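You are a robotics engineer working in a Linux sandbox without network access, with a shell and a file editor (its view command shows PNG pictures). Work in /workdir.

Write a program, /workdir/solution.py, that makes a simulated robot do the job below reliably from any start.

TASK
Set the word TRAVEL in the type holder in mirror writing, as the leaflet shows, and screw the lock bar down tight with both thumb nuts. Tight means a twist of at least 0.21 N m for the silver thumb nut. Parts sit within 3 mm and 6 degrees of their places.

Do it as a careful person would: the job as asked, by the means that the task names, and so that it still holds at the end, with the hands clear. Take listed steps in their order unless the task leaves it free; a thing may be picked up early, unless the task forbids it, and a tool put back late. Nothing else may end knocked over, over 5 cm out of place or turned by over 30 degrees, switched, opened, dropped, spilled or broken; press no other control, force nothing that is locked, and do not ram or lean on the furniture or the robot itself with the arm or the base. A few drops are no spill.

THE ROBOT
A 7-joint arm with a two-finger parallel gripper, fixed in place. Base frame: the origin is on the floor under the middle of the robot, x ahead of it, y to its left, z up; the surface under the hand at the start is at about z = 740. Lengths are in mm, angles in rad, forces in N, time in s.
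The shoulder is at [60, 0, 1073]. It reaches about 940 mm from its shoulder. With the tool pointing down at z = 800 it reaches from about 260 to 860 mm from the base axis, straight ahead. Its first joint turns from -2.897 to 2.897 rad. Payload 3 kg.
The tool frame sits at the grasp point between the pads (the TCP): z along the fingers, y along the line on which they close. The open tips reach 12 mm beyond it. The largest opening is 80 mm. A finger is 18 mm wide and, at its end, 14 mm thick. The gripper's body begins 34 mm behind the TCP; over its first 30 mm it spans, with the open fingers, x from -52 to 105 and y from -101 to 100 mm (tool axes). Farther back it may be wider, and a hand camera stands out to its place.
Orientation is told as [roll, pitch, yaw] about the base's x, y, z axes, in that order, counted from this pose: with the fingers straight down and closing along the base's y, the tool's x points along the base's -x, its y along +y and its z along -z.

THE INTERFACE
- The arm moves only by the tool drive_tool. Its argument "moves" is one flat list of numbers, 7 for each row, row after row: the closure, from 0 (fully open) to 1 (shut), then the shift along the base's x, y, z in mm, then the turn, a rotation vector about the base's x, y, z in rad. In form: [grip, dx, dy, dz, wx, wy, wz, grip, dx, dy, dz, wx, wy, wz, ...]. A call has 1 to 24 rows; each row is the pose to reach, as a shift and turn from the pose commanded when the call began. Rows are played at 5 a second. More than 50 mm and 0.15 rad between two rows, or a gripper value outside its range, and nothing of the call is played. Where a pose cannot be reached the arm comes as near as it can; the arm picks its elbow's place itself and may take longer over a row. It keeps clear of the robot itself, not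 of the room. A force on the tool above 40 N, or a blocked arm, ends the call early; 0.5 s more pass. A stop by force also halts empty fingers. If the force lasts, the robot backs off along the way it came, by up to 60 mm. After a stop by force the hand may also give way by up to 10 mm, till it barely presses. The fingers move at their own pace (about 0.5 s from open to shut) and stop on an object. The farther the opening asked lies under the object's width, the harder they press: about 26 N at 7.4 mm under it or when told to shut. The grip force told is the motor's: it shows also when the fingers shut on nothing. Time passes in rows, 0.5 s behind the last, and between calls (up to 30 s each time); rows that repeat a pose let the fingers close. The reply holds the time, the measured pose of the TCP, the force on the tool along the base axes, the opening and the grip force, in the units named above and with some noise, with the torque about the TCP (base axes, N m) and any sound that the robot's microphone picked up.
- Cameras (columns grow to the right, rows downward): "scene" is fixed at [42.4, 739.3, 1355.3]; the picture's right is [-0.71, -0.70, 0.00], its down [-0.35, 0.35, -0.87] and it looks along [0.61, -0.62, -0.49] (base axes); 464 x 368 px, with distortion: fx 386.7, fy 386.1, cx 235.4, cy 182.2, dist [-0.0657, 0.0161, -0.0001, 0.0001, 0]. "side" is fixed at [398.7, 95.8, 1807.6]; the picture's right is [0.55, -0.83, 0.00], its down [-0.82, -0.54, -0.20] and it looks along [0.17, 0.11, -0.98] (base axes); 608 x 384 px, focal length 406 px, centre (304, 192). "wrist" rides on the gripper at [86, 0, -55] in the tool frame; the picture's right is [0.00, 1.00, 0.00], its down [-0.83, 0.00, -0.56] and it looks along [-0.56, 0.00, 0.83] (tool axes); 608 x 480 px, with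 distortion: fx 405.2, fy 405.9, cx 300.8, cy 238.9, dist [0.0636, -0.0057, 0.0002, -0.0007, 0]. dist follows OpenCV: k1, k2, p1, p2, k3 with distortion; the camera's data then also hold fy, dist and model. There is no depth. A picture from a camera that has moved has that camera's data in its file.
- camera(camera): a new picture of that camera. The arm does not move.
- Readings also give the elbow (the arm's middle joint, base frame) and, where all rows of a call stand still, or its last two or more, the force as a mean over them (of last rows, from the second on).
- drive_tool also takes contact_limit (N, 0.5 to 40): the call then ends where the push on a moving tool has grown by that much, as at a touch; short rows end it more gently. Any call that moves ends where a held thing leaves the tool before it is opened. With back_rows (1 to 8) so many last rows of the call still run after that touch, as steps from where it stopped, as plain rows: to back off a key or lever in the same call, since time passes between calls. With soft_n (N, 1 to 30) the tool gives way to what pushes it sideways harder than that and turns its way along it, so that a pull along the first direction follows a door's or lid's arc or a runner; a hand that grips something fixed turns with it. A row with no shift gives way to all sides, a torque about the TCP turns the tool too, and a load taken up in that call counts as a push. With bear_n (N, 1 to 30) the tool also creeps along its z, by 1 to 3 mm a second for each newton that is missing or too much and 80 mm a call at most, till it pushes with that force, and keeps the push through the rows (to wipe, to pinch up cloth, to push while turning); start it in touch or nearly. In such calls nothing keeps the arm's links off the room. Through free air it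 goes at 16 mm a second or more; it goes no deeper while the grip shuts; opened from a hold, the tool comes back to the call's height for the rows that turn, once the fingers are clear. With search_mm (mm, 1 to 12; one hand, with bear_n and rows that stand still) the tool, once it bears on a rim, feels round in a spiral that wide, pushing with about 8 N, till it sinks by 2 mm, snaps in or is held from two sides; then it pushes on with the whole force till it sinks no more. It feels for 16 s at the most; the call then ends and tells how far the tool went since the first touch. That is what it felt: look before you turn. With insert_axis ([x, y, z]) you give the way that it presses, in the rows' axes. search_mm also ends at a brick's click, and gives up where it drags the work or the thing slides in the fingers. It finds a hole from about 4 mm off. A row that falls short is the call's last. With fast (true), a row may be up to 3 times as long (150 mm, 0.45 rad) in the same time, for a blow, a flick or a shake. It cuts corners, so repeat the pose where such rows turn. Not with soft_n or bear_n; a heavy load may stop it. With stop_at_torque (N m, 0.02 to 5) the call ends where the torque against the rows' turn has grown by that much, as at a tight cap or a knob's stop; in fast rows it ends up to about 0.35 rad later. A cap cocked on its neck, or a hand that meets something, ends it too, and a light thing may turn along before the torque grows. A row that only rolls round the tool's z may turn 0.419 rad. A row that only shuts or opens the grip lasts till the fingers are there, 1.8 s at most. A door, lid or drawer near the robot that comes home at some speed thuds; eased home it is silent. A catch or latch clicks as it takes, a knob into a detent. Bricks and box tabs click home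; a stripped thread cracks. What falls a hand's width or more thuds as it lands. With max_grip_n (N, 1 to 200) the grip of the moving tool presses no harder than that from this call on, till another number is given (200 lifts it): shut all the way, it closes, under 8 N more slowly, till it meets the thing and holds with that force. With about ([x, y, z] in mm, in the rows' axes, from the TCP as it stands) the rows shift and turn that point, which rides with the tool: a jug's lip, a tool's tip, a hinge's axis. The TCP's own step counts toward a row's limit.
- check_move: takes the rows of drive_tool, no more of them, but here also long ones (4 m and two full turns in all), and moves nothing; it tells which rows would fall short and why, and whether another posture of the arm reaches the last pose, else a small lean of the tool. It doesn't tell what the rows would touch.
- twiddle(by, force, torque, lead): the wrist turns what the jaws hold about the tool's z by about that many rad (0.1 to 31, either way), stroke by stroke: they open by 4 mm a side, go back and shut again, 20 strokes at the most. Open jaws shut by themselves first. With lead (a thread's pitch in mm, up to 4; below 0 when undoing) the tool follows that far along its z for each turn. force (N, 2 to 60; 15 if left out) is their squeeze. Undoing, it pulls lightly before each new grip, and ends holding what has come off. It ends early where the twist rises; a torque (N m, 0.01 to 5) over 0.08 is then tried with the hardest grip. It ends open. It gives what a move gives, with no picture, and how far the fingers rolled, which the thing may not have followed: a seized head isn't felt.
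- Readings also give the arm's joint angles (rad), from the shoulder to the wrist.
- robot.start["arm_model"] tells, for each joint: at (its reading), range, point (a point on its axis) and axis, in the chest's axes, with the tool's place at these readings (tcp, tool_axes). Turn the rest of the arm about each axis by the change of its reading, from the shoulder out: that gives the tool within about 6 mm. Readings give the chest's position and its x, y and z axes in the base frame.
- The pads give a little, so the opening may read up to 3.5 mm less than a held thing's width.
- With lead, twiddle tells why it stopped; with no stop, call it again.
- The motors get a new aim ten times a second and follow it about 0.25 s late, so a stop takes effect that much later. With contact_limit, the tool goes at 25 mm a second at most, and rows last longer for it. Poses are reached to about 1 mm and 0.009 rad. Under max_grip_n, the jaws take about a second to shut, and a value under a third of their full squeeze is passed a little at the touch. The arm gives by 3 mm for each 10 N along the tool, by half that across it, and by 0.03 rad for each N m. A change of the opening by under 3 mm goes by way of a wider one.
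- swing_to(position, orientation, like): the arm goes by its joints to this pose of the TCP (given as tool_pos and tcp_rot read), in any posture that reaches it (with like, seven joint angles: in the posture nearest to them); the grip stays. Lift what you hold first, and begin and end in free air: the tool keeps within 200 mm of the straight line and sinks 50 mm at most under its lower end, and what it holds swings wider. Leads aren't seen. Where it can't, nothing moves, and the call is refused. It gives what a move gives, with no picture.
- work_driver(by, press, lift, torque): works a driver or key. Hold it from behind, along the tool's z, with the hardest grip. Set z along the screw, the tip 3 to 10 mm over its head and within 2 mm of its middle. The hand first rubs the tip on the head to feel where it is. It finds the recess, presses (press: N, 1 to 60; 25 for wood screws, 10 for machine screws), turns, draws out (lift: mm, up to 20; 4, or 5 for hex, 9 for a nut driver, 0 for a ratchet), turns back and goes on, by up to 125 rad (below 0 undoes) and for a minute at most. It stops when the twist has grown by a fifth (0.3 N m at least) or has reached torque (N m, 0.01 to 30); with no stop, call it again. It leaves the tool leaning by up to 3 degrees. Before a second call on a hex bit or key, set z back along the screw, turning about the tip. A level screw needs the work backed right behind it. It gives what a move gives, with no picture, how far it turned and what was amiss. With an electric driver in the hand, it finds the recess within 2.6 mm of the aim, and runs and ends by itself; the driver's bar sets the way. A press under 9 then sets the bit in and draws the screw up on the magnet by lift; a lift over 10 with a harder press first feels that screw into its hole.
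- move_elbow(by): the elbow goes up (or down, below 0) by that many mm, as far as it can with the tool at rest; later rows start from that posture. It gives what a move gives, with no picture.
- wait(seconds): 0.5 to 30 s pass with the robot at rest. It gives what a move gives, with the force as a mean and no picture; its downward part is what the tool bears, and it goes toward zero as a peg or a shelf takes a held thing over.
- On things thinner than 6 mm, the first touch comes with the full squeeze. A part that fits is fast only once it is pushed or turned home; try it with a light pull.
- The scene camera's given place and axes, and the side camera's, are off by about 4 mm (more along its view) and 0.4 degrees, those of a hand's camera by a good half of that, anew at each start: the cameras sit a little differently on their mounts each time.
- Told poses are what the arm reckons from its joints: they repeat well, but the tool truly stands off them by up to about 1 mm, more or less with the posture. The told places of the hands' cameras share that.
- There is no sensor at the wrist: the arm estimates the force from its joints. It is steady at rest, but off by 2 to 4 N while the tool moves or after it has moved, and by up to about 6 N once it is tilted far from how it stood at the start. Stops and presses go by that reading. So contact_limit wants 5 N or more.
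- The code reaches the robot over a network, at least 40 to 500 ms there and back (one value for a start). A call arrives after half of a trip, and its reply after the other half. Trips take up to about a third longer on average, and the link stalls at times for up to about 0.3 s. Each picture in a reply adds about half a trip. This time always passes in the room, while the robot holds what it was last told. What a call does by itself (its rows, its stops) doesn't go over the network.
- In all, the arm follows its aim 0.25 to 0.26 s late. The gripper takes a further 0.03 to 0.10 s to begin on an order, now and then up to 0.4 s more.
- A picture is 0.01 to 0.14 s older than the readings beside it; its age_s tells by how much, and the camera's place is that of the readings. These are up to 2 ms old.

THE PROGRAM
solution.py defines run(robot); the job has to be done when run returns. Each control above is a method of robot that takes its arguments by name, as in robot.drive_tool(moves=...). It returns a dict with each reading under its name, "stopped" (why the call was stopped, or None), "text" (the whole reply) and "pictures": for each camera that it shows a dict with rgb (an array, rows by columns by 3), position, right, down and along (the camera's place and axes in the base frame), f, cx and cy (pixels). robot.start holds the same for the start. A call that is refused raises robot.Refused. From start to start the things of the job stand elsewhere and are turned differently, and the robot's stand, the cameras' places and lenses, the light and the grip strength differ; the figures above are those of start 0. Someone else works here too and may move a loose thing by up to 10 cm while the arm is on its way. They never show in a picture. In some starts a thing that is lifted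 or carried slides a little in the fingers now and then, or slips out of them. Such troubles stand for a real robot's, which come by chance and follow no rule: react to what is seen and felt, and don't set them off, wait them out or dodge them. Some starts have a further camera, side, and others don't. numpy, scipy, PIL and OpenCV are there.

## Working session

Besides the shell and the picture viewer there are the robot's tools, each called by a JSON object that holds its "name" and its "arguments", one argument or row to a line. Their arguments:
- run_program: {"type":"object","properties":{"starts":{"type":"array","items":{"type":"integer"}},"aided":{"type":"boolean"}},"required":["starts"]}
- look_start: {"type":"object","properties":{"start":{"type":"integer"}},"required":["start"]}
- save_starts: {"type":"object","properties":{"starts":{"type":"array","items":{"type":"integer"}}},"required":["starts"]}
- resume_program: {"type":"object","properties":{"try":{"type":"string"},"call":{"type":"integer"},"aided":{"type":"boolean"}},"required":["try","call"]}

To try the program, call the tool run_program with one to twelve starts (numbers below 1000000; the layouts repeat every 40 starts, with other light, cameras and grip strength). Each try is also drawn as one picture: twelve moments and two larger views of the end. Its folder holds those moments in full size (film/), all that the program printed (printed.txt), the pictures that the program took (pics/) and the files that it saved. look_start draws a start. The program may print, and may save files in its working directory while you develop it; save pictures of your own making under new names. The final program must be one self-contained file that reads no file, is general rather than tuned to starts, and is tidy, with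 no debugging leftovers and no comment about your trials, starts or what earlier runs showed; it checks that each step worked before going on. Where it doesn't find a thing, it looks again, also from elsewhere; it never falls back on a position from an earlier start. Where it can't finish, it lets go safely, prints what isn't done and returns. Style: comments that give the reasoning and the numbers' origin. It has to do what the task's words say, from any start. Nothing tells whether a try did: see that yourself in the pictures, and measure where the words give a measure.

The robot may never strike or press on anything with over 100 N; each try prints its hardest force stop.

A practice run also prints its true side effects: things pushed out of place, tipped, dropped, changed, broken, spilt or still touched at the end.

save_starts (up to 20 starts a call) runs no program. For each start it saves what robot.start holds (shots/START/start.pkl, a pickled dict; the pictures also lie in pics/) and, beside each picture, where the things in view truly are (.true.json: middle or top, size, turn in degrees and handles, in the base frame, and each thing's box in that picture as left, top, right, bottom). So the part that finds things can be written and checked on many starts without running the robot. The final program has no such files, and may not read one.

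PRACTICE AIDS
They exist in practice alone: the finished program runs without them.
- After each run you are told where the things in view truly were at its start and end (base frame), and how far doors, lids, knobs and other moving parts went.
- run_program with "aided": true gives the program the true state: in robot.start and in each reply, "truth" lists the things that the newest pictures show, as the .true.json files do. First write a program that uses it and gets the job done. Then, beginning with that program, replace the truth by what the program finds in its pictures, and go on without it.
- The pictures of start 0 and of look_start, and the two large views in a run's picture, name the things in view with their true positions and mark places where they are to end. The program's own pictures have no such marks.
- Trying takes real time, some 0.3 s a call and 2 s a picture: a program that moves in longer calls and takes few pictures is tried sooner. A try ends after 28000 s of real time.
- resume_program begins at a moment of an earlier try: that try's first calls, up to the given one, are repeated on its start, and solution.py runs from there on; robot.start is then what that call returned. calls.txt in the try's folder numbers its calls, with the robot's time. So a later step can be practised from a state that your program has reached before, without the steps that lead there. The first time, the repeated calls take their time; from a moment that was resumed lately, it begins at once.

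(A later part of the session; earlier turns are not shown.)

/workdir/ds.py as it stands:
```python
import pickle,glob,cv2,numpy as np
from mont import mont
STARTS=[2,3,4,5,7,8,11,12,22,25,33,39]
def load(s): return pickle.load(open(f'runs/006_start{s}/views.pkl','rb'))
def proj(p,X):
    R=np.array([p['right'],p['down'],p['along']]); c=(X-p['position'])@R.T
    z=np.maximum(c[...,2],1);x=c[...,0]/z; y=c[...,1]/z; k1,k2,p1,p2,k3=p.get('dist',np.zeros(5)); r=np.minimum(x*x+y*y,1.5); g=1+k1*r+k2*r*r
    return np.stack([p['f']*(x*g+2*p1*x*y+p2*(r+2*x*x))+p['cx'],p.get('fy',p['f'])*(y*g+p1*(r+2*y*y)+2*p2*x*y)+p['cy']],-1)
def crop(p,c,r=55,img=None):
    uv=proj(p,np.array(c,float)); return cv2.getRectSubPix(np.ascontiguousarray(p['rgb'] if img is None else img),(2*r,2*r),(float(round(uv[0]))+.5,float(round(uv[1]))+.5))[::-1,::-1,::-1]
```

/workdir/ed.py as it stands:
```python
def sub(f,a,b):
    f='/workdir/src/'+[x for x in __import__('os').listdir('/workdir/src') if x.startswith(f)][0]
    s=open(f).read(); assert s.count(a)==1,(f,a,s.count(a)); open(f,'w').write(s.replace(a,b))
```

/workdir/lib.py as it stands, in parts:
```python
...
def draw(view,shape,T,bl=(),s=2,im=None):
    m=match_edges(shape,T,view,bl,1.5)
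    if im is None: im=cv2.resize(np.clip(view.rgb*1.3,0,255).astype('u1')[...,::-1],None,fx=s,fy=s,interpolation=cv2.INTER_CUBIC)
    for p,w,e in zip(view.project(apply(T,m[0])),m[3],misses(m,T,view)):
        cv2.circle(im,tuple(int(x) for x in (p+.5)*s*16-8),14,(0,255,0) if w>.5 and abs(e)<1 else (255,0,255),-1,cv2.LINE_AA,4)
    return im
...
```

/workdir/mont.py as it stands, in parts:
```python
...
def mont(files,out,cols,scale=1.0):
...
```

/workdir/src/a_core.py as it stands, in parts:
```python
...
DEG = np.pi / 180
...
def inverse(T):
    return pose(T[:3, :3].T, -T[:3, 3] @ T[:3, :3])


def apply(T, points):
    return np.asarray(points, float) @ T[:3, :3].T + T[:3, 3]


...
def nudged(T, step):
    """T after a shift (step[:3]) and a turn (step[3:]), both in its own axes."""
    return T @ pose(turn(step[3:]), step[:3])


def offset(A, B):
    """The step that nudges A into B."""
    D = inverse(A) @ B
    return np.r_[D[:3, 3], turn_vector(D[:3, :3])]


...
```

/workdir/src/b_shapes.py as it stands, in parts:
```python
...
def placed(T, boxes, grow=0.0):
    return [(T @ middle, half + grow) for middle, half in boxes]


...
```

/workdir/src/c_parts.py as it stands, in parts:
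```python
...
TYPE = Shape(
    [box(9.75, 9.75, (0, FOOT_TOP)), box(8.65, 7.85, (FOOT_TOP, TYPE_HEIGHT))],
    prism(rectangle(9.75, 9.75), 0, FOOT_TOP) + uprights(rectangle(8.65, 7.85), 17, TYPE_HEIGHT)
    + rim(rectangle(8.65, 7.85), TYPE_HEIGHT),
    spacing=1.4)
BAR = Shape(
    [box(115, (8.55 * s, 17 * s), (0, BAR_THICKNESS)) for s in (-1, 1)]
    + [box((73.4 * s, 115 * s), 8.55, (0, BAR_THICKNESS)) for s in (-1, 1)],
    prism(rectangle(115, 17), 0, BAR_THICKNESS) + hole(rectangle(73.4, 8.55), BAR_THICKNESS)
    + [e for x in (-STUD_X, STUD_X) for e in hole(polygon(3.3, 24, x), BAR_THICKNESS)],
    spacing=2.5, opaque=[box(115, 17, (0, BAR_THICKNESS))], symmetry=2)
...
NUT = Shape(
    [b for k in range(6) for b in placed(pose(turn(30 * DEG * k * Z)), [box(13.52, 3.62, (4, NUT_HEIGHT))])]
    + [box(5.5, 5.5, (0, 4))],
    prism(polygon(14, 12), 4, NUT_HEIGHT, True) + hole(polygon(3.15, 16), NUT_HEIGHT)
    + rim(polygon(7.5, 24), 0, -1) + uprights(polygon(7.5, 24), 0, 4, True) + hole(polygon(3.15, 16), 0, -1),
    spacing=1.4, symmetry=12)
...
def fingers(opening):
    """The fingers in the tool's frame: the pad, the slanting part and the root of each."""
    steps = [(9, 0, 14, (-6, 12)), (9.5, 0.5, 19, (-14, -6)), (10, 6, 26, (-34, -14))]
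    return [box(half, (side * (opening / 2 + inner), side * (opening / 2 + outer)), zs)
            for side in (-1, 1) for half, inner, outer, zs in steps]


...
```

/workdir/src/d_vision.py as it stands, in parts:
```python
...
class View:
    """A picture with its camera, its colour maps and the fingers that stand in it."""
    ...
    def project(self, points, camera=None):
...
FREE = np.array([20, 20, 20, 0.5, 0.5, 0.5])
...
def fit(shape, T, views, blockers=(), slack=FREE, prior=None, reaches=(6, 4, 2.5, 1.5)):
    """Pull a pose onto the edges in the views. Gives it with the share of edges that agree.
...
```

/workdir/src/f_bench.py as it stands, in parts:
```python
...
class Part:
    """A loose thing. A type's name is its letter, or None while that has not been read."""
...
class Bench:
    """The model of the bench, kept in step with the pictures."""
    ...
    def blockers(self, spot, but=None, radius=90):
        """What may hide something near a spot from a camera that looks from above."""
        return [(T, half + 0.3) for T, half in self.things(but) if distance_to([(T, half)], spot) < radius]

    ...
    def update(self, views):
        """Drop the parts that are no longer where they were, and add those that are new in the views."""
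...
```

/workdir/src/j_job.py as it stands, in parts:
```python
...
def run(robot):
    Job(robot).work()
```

```bash
cd /workdir && cat >> lib.py <<'E'
def log(*a): print(*a)
SH=[TYPE,NUT,BAR]
def recs(run):
    f=open(glob.glob(f'runs/*{run}/views.pkl')[-1] if not run.startswith('runs') else run+'/views.pkl','rb'); out=[]
    while True:
        try: out.append(pickle.load(f))
        except EOFError: return out
def vw(r):
    p=dict(r['pic']); p['rgb']=cv2.imdecode(p['rgb'],1); v=View(p,r['corr'],placed(r['T'],fingers(r['opening']),.7)); v.tool=r['T']; v.truth=r['truth']; return v
def bn(r):
    s=r['bench']; b=Bench(s['board'].copy()); b.holder=s['holder']; b.leaflet=s['leaflet']; b.doubts=list(s['doubts'])
    for k,d in s['parts']:
        p=Part(SH[k],d['T']); vars(p).update(d); b.parts.append(p)
    return b
def around(v,im,c,r,s=2):
    uv=(v.project(np.array(c,float))+.5)*s; return cv2.getRectSubPix(im,(2*r,2*r),(float(round(uv[0]))+.5,float(round(uv[1]))+.5))[::-1,::-1]
E
python3 - <<'E'
from lib import *
R=recs('007_start1'); out=[]
for r in R:
    if r['held']:
        v=vw(r); T,a=fit(TYPE,r['T']@r['held'][2],[v],reaches=(8,6,4,2.5,1.5)); out.append(around(v,draw(v,TYPE,T,s=2),apply(T,TYPE.middle),170))
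mont(out,'v/a.png',4)
E
sed -n 20,45p runs/007_start1/moves.txt | cut -c1-200
```

```text
27 wait {'seconds': 0.5} 45.0 [510.9, 54.7, 925.0] [-0.002, 0.002, 0.262] [-0.5, -1.3, -0.3] [0.29, 0.29, 0.16] 79.9 0.0 [-0.101, -0.035, 0.223, 2.539, 0.01, 0.639, -0.148] [131.0, 11.0, 1392.0]
29 drive_tool {} 47.6 [511.6, -101.9, 925.4] [0.007, 0.001, -0.267] [-1.3, -0.7, -0.7] [0.12, 0.02, 0.15] 79.9 0.1 [-0.271, -0.012, 0.047, 2.51, 0.012, 0.644, 0.033] [137.0, -17.0, 1390.2]
30 wait {'seconds': 0.5} 48.9 [511.6, -101.6, 925.5] [0.007, 0.0, -0.265] [-1.2, -0.6, -0.6] [-0.01, -0.1, 0.0] 79.9 0.0 [-0.271, -0.012, 0.047, 2.51, 0.012, 0.644, 0.033] [137.0, -17.0, 1390.2]
32 drive_tool {} 51.5 [705.5, -102.2, 924.6] [-0.007, 0.002, -0.258] [-0.2, -0.8, 0.1] [0.3, 0.19, 0.14] 79.9 0.1 [-0.206, 0.48, 0.056, 1.791, -0.042, 0.874, 0.129] [275.0, -39.9, 1314.9]
33 wait {'seconds': 0.5} 52.7 [705.4, -102.3, 924.8] [-0.007, 0.0, -0.267] [-1.4, -0.4, -0.8] [0.22, -0.01, -0.02] 79.9 0.1 [-0.204, 0.478, 0.054, 1.791, -0.04, 0.874, 0.136] [275.0, -39.9, 1314.9]
35 drive_tool {} 55.3 [703.7, 72.6, 924.7] [0.002, 0.0, 0.003] [0.1, -0.6, 0.7] [0.1, 0.01, 0.13] 79.9 0.1 [-0.059, 0.469, 0.19, 1.817, -0.11, 0.866, 0.178] [276.0, 3.0, 1318.1]
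36 wait {'seconds': 0.5} 56.6 [703.7, 72.4, 924.9] [0.002, 0.0, 0.003] [-0.7, -0.5, 0.2] [0.15, 0.01, 0.04] 79.9 0.1 [-0.061, 0.469, 0.19, 1.817, -0.11, 0.866, 0.176] [276.0, 3.0, 1318.1]
38 drive_tool {} 59.0 [705.4, 244.6, 925.2] [-0.002, 0.003, 0.258] [-0.8, 0.8, -1.0] [-0.01, 0.02, 0.1] 79.9 0.0 [0.143, 0.602, 0.264, 1.607, -0.183, 0.958, 0.209] [299.0, 56.1, 1288.0]
39 wait {'seconds': 0.5} 60.3 [705.5, 244.5, 925.1] [0.0, 0.002, 0.258] [-0.4, 1.1, -1.5] [0.1, 0.01, 0.06] 79.9 0.1 [0.141, 0.602, 0.264, 1.609, -0.182, 0.956, 0.209] [299.0, 56.1, 1288.0]
41 drive_tool {} 62.8 [712.3, 419.7, 925.0] [-0.005, -0.002, 0.531] [0.2, 0.1, -0.6] [-0.02, 0.15, 0.12] 79.9 0.0 [0.4, 0.935, 0.298, 1.038, -0.262, 1.199, 0.147] [328.0, 139.9, 1197.0]
42 wait {'seconds': 0.5} 64.1 [712.3, 419.4, 925.4] [-0.003, -0.002, 0.531] [0.2, 0.1, -1.1] [0.01, 0.12, -0.02] 79.9 0.1 [0.4, 0.934, 0.298, 1.042, -0.262, 1.199, 0.147] [328.2, 139.2, 1197.1]
44 drive_tool {} 77.8 [724.8, 314.7, 830.8] [0.003, 0.263, 1.792] [0.0, -0.8, -0.7] [0.11, 0.29, 0.28] 79.9 0.0 [0.272, 0.963, 0.332, 1.243, -0.592, 1.115, -1.011] [345.0, 107.9, 1189.0]
45 drive_tool {} 78.8 [724.8, 314.7, 830.5] [0.003, 0.263, 1.791] [-0.4, -1.6, -1.4] [0.17, 0.13, 0.19] 79.9 0.1 [0.272, 0.963, 0.332, 1.243, -0.59, 1.115, -1.007] [346.2, 108.0, 1189.0]
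46 wait {'seconds': 0.5} 80.0 [724.8, 314.7, 830.5] [0.003, 0.263, 1.791] [-0.7, -2.1, -1.0] [0.23, 0.11, 0.2] 79.9 0.1 [0.272, 0.963, 0.332, 1.243, -0.59, 1.115, -1.007] [346.2, 108.0, 1189.0]
48 drive_tool {} 82.2 [724.8, 314.7, 830.5] [0.003, 0.263, 1.791] [0.0, -2.0, -0.5] [0.16, 0.2, 0.16] 29.3 0.1 [0.272, 0.963, 0.332, 1.243, -0.59, 1.115, -1.007] [346.2, 108.0, 1189.0]
49 drive_tool {} 83.3 [724.0, 314.3, 811.6] [-0.003, 0.26, 1.798] [-0.5, -1.3, 0.8] [0.03, -0.06, 0.25] 29.3 0.1 [0.274, 0.988, 0.323, 1.25, -0.6, 1.077, -1.002] [348.0, 108.0, 1182.0]
50 drive_tool {'contact_limit': 7} 85.2 [725.1, 314.6, 784.6] [0.003, 0.261, 1.792] [-1.0, -0.6, 0.4] [0.13, 0.13, 0.23] 29.3 0.1 [0.286, 1.047, 0.309, 1.211, -0.606, 1.063, -0.995] [352.9, 113.1, 116
51 drive_tool {'contact_limit': 7} 86.1 [723.5, 314.7, 780.6] [0.003, 0.261, 1.792] [-0.2, -1.8, 0.0] [0.34, 0.19, 0.14] 29.3 0.0 [0.288, 1.049, 0.307, 1.215, -0.607, 1.056, -0.991] [352.9, 113.0, 116
52 drive_tool {} 87.5 [724.4, 314.8, 780.9] [0.003, 0.261, 1.792] [0.9, -1.5, 0.1] [0.26, 0.31, 0.09] 15.8 20.9 [0.288, 1.051, 0.307, 1.211, -0.607, 1.058, -0.993] [352.9, 113.0, 1162.1]
53 drive_tool {} 89.0 [724.2, 314.6, 806.0] [0.002, 0.261, 1.792] [0.2, -0.8, -2.4] [-0.04, 0.07, 0.21] 15.8 21.1 [0.264, 1.009, 0.344, 1.234, -0.623, 1.089, -0.991] [351.1, 107.0, 1176.0]
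54 drive_tool {} 93.0 [699.4, 228.3, 846.2] [-0.054, -0.018, 0.398] [0.6, -1.9, -1.9] [0.13, 0.05, 0.15] 15.8 21.5 [0.162, 0.682, 0.215, 1.698, -0.271, 0.77, 0.126] [315.9, 58.9, 1267.0]
55 drive_tool {} 97.0 [671.0, 127.1, 845.1] [0.075, 0.204, -1.249] [-1.4, -1.8, -2.3] [0.23, -0.08, 0.09] 15.8 21.2 [0.075, 0.532, 0.103, 1.962, 0.276, 0.625, 1.197] [290.0, 26.1, 1303.2]
56 drive_tool {} 98.7 [665.4, 108.6, 816.9] [-0.003, 0.263, -1.569] [-0.5, -1.9, -1.6] [0.21, -0.09, -0.06] 15.8 21.2 [0.065, 0.578, 0.079, 1.97, 0.394, 0.6, 1.374] [300.1, 21.9, 1292.9]
57 wait {'seconds': 0.5} 100.0 [665.4, 108.6, 817.0] [-0.003, 0.263, -1.569] [-0.6, -2.2, -1.8] [0.31, -0.11, -0.09] 15.8 20.7 [0.065, 0.578, 0.079, 1.97, 0.393, 0.602, 1.374] [300.1, 21.9, 1292.9]
59 drive_tool {} 101.4 [665.2, 109.5, 814.8] [0.002, 0.257, -1.569] [-2.6, -2.4, -2.5] [0.21, -0.02, 0.0] 15.8 20.6 [0.072, 0.579, 0.077, 1.976, 0.391, 0.586, 1.379] [301.0, 23.9, 1292.9]
60 drive_tool {} 102.4 [664.3, 110.9, 813.7] [0.002, 0.256, -1.567] [-0.9, -1.4, -2.6] [0.19, 0.06, 0.16] 15.8 21.1 [0.073, 0.579, 0.079, 1.977, 0.391, 0.583, 1.377] [300.9, 23.8, 1291.8]
```

View /workdir/v/a.png

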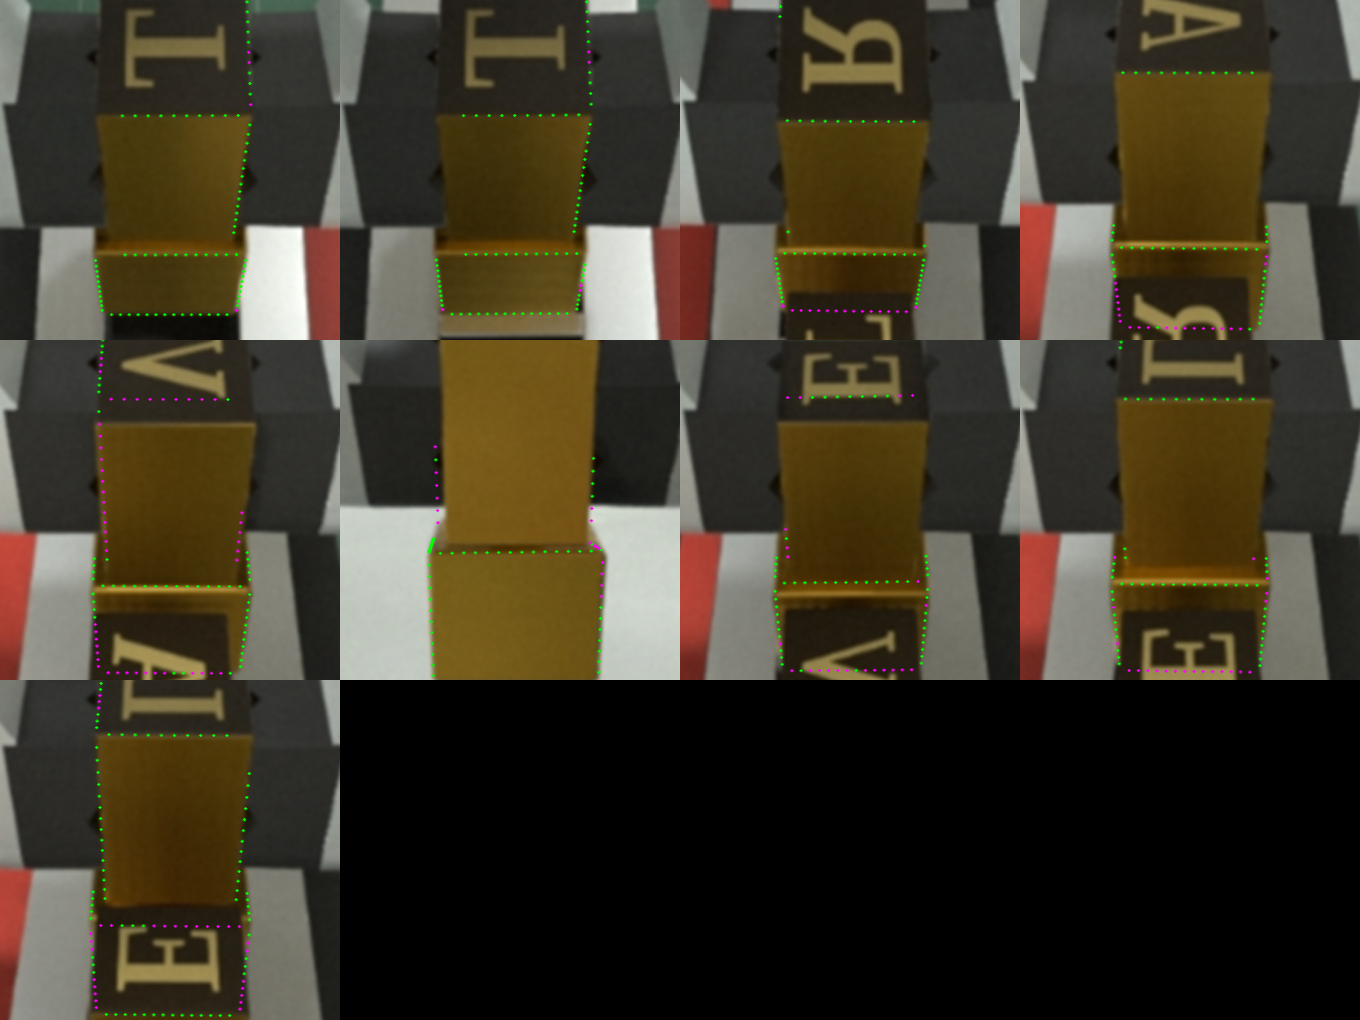

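```bash
cd /workdir && python3 - <<'E'
from lib import *
R=recs('007_start1'); out=[]
for i,r in enumerate(R):
    if r['held'] and not R[i-1]['held']:
        v=vw(r); b=bn(r); v.fingers=placed(r['T'],fingers(r['opening']+5)); E=r['T']@r['held'][2]
        bl=b.blockers(E[:3,3])
        res=[fit(TYPE,nudged(E,np.array([dx,0,dz,0,0,0.])),[v],bl,reaches=(8,6,4,2.5,1.5,1.5)) for dx in (-2,0,2) for dz in (-2,0,2)]
        T,a=max(res,key=lambda x:x[1]); H=inverse(r['T'])@T
        print(r['held'][1],'expected stem',apply(r['held'][2],[0,0,31.5]),'seen',apply(H,[0,0,31.5]),offset(E,T)[3:]/DEG,round(a,2))
        out.append(around(v,draw(v,TYPE,T,bl,s=2),apply(r['T'],[0,0,10]),170))
mont(out,'v/a.png',4)
E
awk '/^(12[2-9]|13[0-9]|14[0-2]) /' runs/007_start1/moves.txt | cut -c1-150
```

```text
T expected stem [ 0.23 -0.03 -0.02] seen [-1.76  1.21 -0.82] [ 0.02  0.   -0.26] 0.91
R expected stem [-0.52 -0.66  0.65] seen [ 0.17 -0.62 -0.01] [-0.13  1.74 -0.04] 0.85
A expected stem [-0.06 -0.05  0.36] seen [ 0.28 -0.63  0.15] [0.14 1.92 0.13] 0.86
V expected stem [0.52 0.   0.25] seen [ 4.25 -0.65 -0.39] [-0.01  3.52  0.01] 0.8
E expected stem [0.44 0.35 0.27] seen [0.02 0.43 1.72] [-6.82 -0.17  2.64] 0.75
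E expected stem [ 0.3  -0.44  0.49] seen [-0.21 -0.75  3.2 ] [ 0.66 -2.26 -0.19] 0.83
L expected stem [ 0.1  -0.2   0.19] seen [ 1.01 -0.87  0.72] [-0.14 -4.29 -0.11] 0.85
122 drive_tool {} 203.4 [614.2, 132.5, 836.3] [-0.004, 0.025, 0.087] [0.8, 0.4, 0.0] [0.04, 0.08, 0.14] 24.0 0.0 [0.063, 0.447, 0.168, 2.126, -0.131, 
123 drive_tool {} 206.2 [586.5, 117.9, 831.6] [-0.01, 0.019, -0.77] [-0.3, -0.6, -1.5] [0.04, 0.14, 0.05] 24.0 0.0 [0.199, 0.387, 0.019, 2.243, 0.007,
124 wait {'seconds': 0.5} 207.4 [586.5, 118.0, 831.5] [-0.01, 0.021, -0.768] [-0.2, -0.6, -1.2] [0.04, 0.14, 0.12] 24.0 0.1 [0.199, 0.387, 0.019, 2.24
126 drive_tool {} 209.4 [586.5, 117.9, 831.5] [-0.01, 0.021, -0.768] [0.1, -0.9, -0.8] [0.17, 0.18, 0.01] 30.0 0.1 [0.199, 0.387, 0.019, 2.243, 0.007,
127 drive_tool {} 210.8 [586.1, 117.4, 812.0] [-0.01, 0.021, -0.768] [0.2, -1.9, 0.1] [0.18, 0.1, 0.12] 30.0 0.1 [0.199, 0.433, 0.017, 2.238, 0.007, 0
128 drive_tool {'contact_limit': 7} 212.6 [585.5, 117.9, 784.8] [-0.012, 0.021, -0.759] [-1.2, -2.1, 0.7] [0.15, 0.02, 0.06] 30.0 0.0 [0.201, 0.499, 0
129 drive_tool {'contact_limit': 7} 213.6 [586.3, 116.9, 782.0] [-0.012, 0.021, -0.77] [-0.3, -1.1, -0.1] [0.2, -0.04, -0.04] 30.0 0.1 [0.201, 0.506, 
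130 drive_tool {} 214.9 [586.3, 117.1, 781.6] [-0.01, 0.021, -0.768] [-0.8, -0.9, 0.6] [0.25, -0.12, 0.01] 15.8 20.4 [0.201, 0.508, 0.016, 2.222, 0.00
131 drive_tool {} 216.5 [585.5, 116.6, 806.2] [-0.012, 0.021, -0.77] [-0.8, -1.2, -1.4] [0.14, 0.0, 0.07] 15.8 21.1 [0.201, 0.445, 0.016, 2.236, 0.01,
132 drive_tool {} 220.6 [630.4, 153.6, 846.1] [0.005, 0.011, 0.545] [0.0, -1.6, -0.3] [0.12, 0.05, 0.07] 15.8 21.0 [0.028, 0.476, 0.234, 2.056, -0.176
133 drive_tool {} 223.9 [665.5, 183.1, 817.4] [0.0, 0.0, 1.569] [-0.5, -1.9, -1.9] [0.17, 0.01, 0.09] 15.8 20.9 [-0.096, 0.665, 0.407, 1.876, -0.398, 
134 wait {'seconds': 0.5} 225.2 [665.5, 183.3, 817.1] [0.0, -0.002, 1.569] [-0.2, -2.1, -1.4] [0.19, 0.09, -0.09] 15.8 20.7 [-0.096, 0.667, 0.407, 1.8
136 drive_tool {} 226.6 [664.4, 183.6, 816.3] [-0.009, -0.04, 1.562] [-1.0, -1.2, -2.3] [0.04, -0.01, -0.04] 15.8 20.9 [-0.124, 0.665, 0.426, 1.895, -
137 drive_tool {} 227.6 [664.9, 183.5, 813.7] [-0.002, -0.047, 1.569] [-0.7, -1.1, -1.7] [0.1, 0.15, -0.03] 15.8 20.5 [-0.131, 0.674, 0.431, 1.892, -0
138 drive_tool {} 228.6 [664.4, 182.6, 812.8] [-0.002, -0.045, 1.569] [-0.5, -1.4, -1.3] [0.22, 0.11, 0.02] 15.8 21.4 [-0.129, 0.674, 0.429, 1.894, -0
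139 drive_tool {'contact_limit': 5} 232.5 [664.4, 183.1, 798.0] [-0.01, -0.045, 1.565] [0.0, -2.4, -0.6] [0.27, 0.18, 0.18] 15.8 21.4 [-0.115, 0.702, 
140 drive_tool {'contact_limit': 5} 233.5 [664.0, 183.2, 797.0] [-0.011, -0.044, 1.566] [-0.8, -2.1, 1.4] [0.1, 0.21, 0.09] 15.8 21.3 [-0.112, 0.703, 
141 drive_tool {} 234.8 [664.2, 183.1, 796.0] [-0.011, -0.044, 1.566] [-0.5, -2.1, -0.7] [0.16, 0.13, 0.13] 24.0 0.0 [-0.112, 0.705, 0.408, 1.888, -0.
142 drive_tool {} 236.6 [663.7, 183.7, 845.9] [-0.011, -0.044, 1.566] [-2.5, -1.8, -0.8] [0.28, -0.09, 0.31] 24.0 0.0 [-0.147, 0.606, 0.456, 1.911, -0
```

View /workdir/v/a.png

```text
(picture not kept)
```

```bash
cd /workdir && ls src
python3 - <<'E'
from lib import *
R=recs('007_start1')
mont([vw(R[i]).rgb.astype('u1')[::-1,::-1,::-1] for i in (13,14,15,16,20,41)],'v/a.png',3)
E
```

```text
a_core.py
b_shapes.py
c_parts.py
d_vision.py
e_find.py
f_bench.py
g_arm.py
h_plan.py
i_scout.py
j_job.py
t_dev.py
t_survey.py
```

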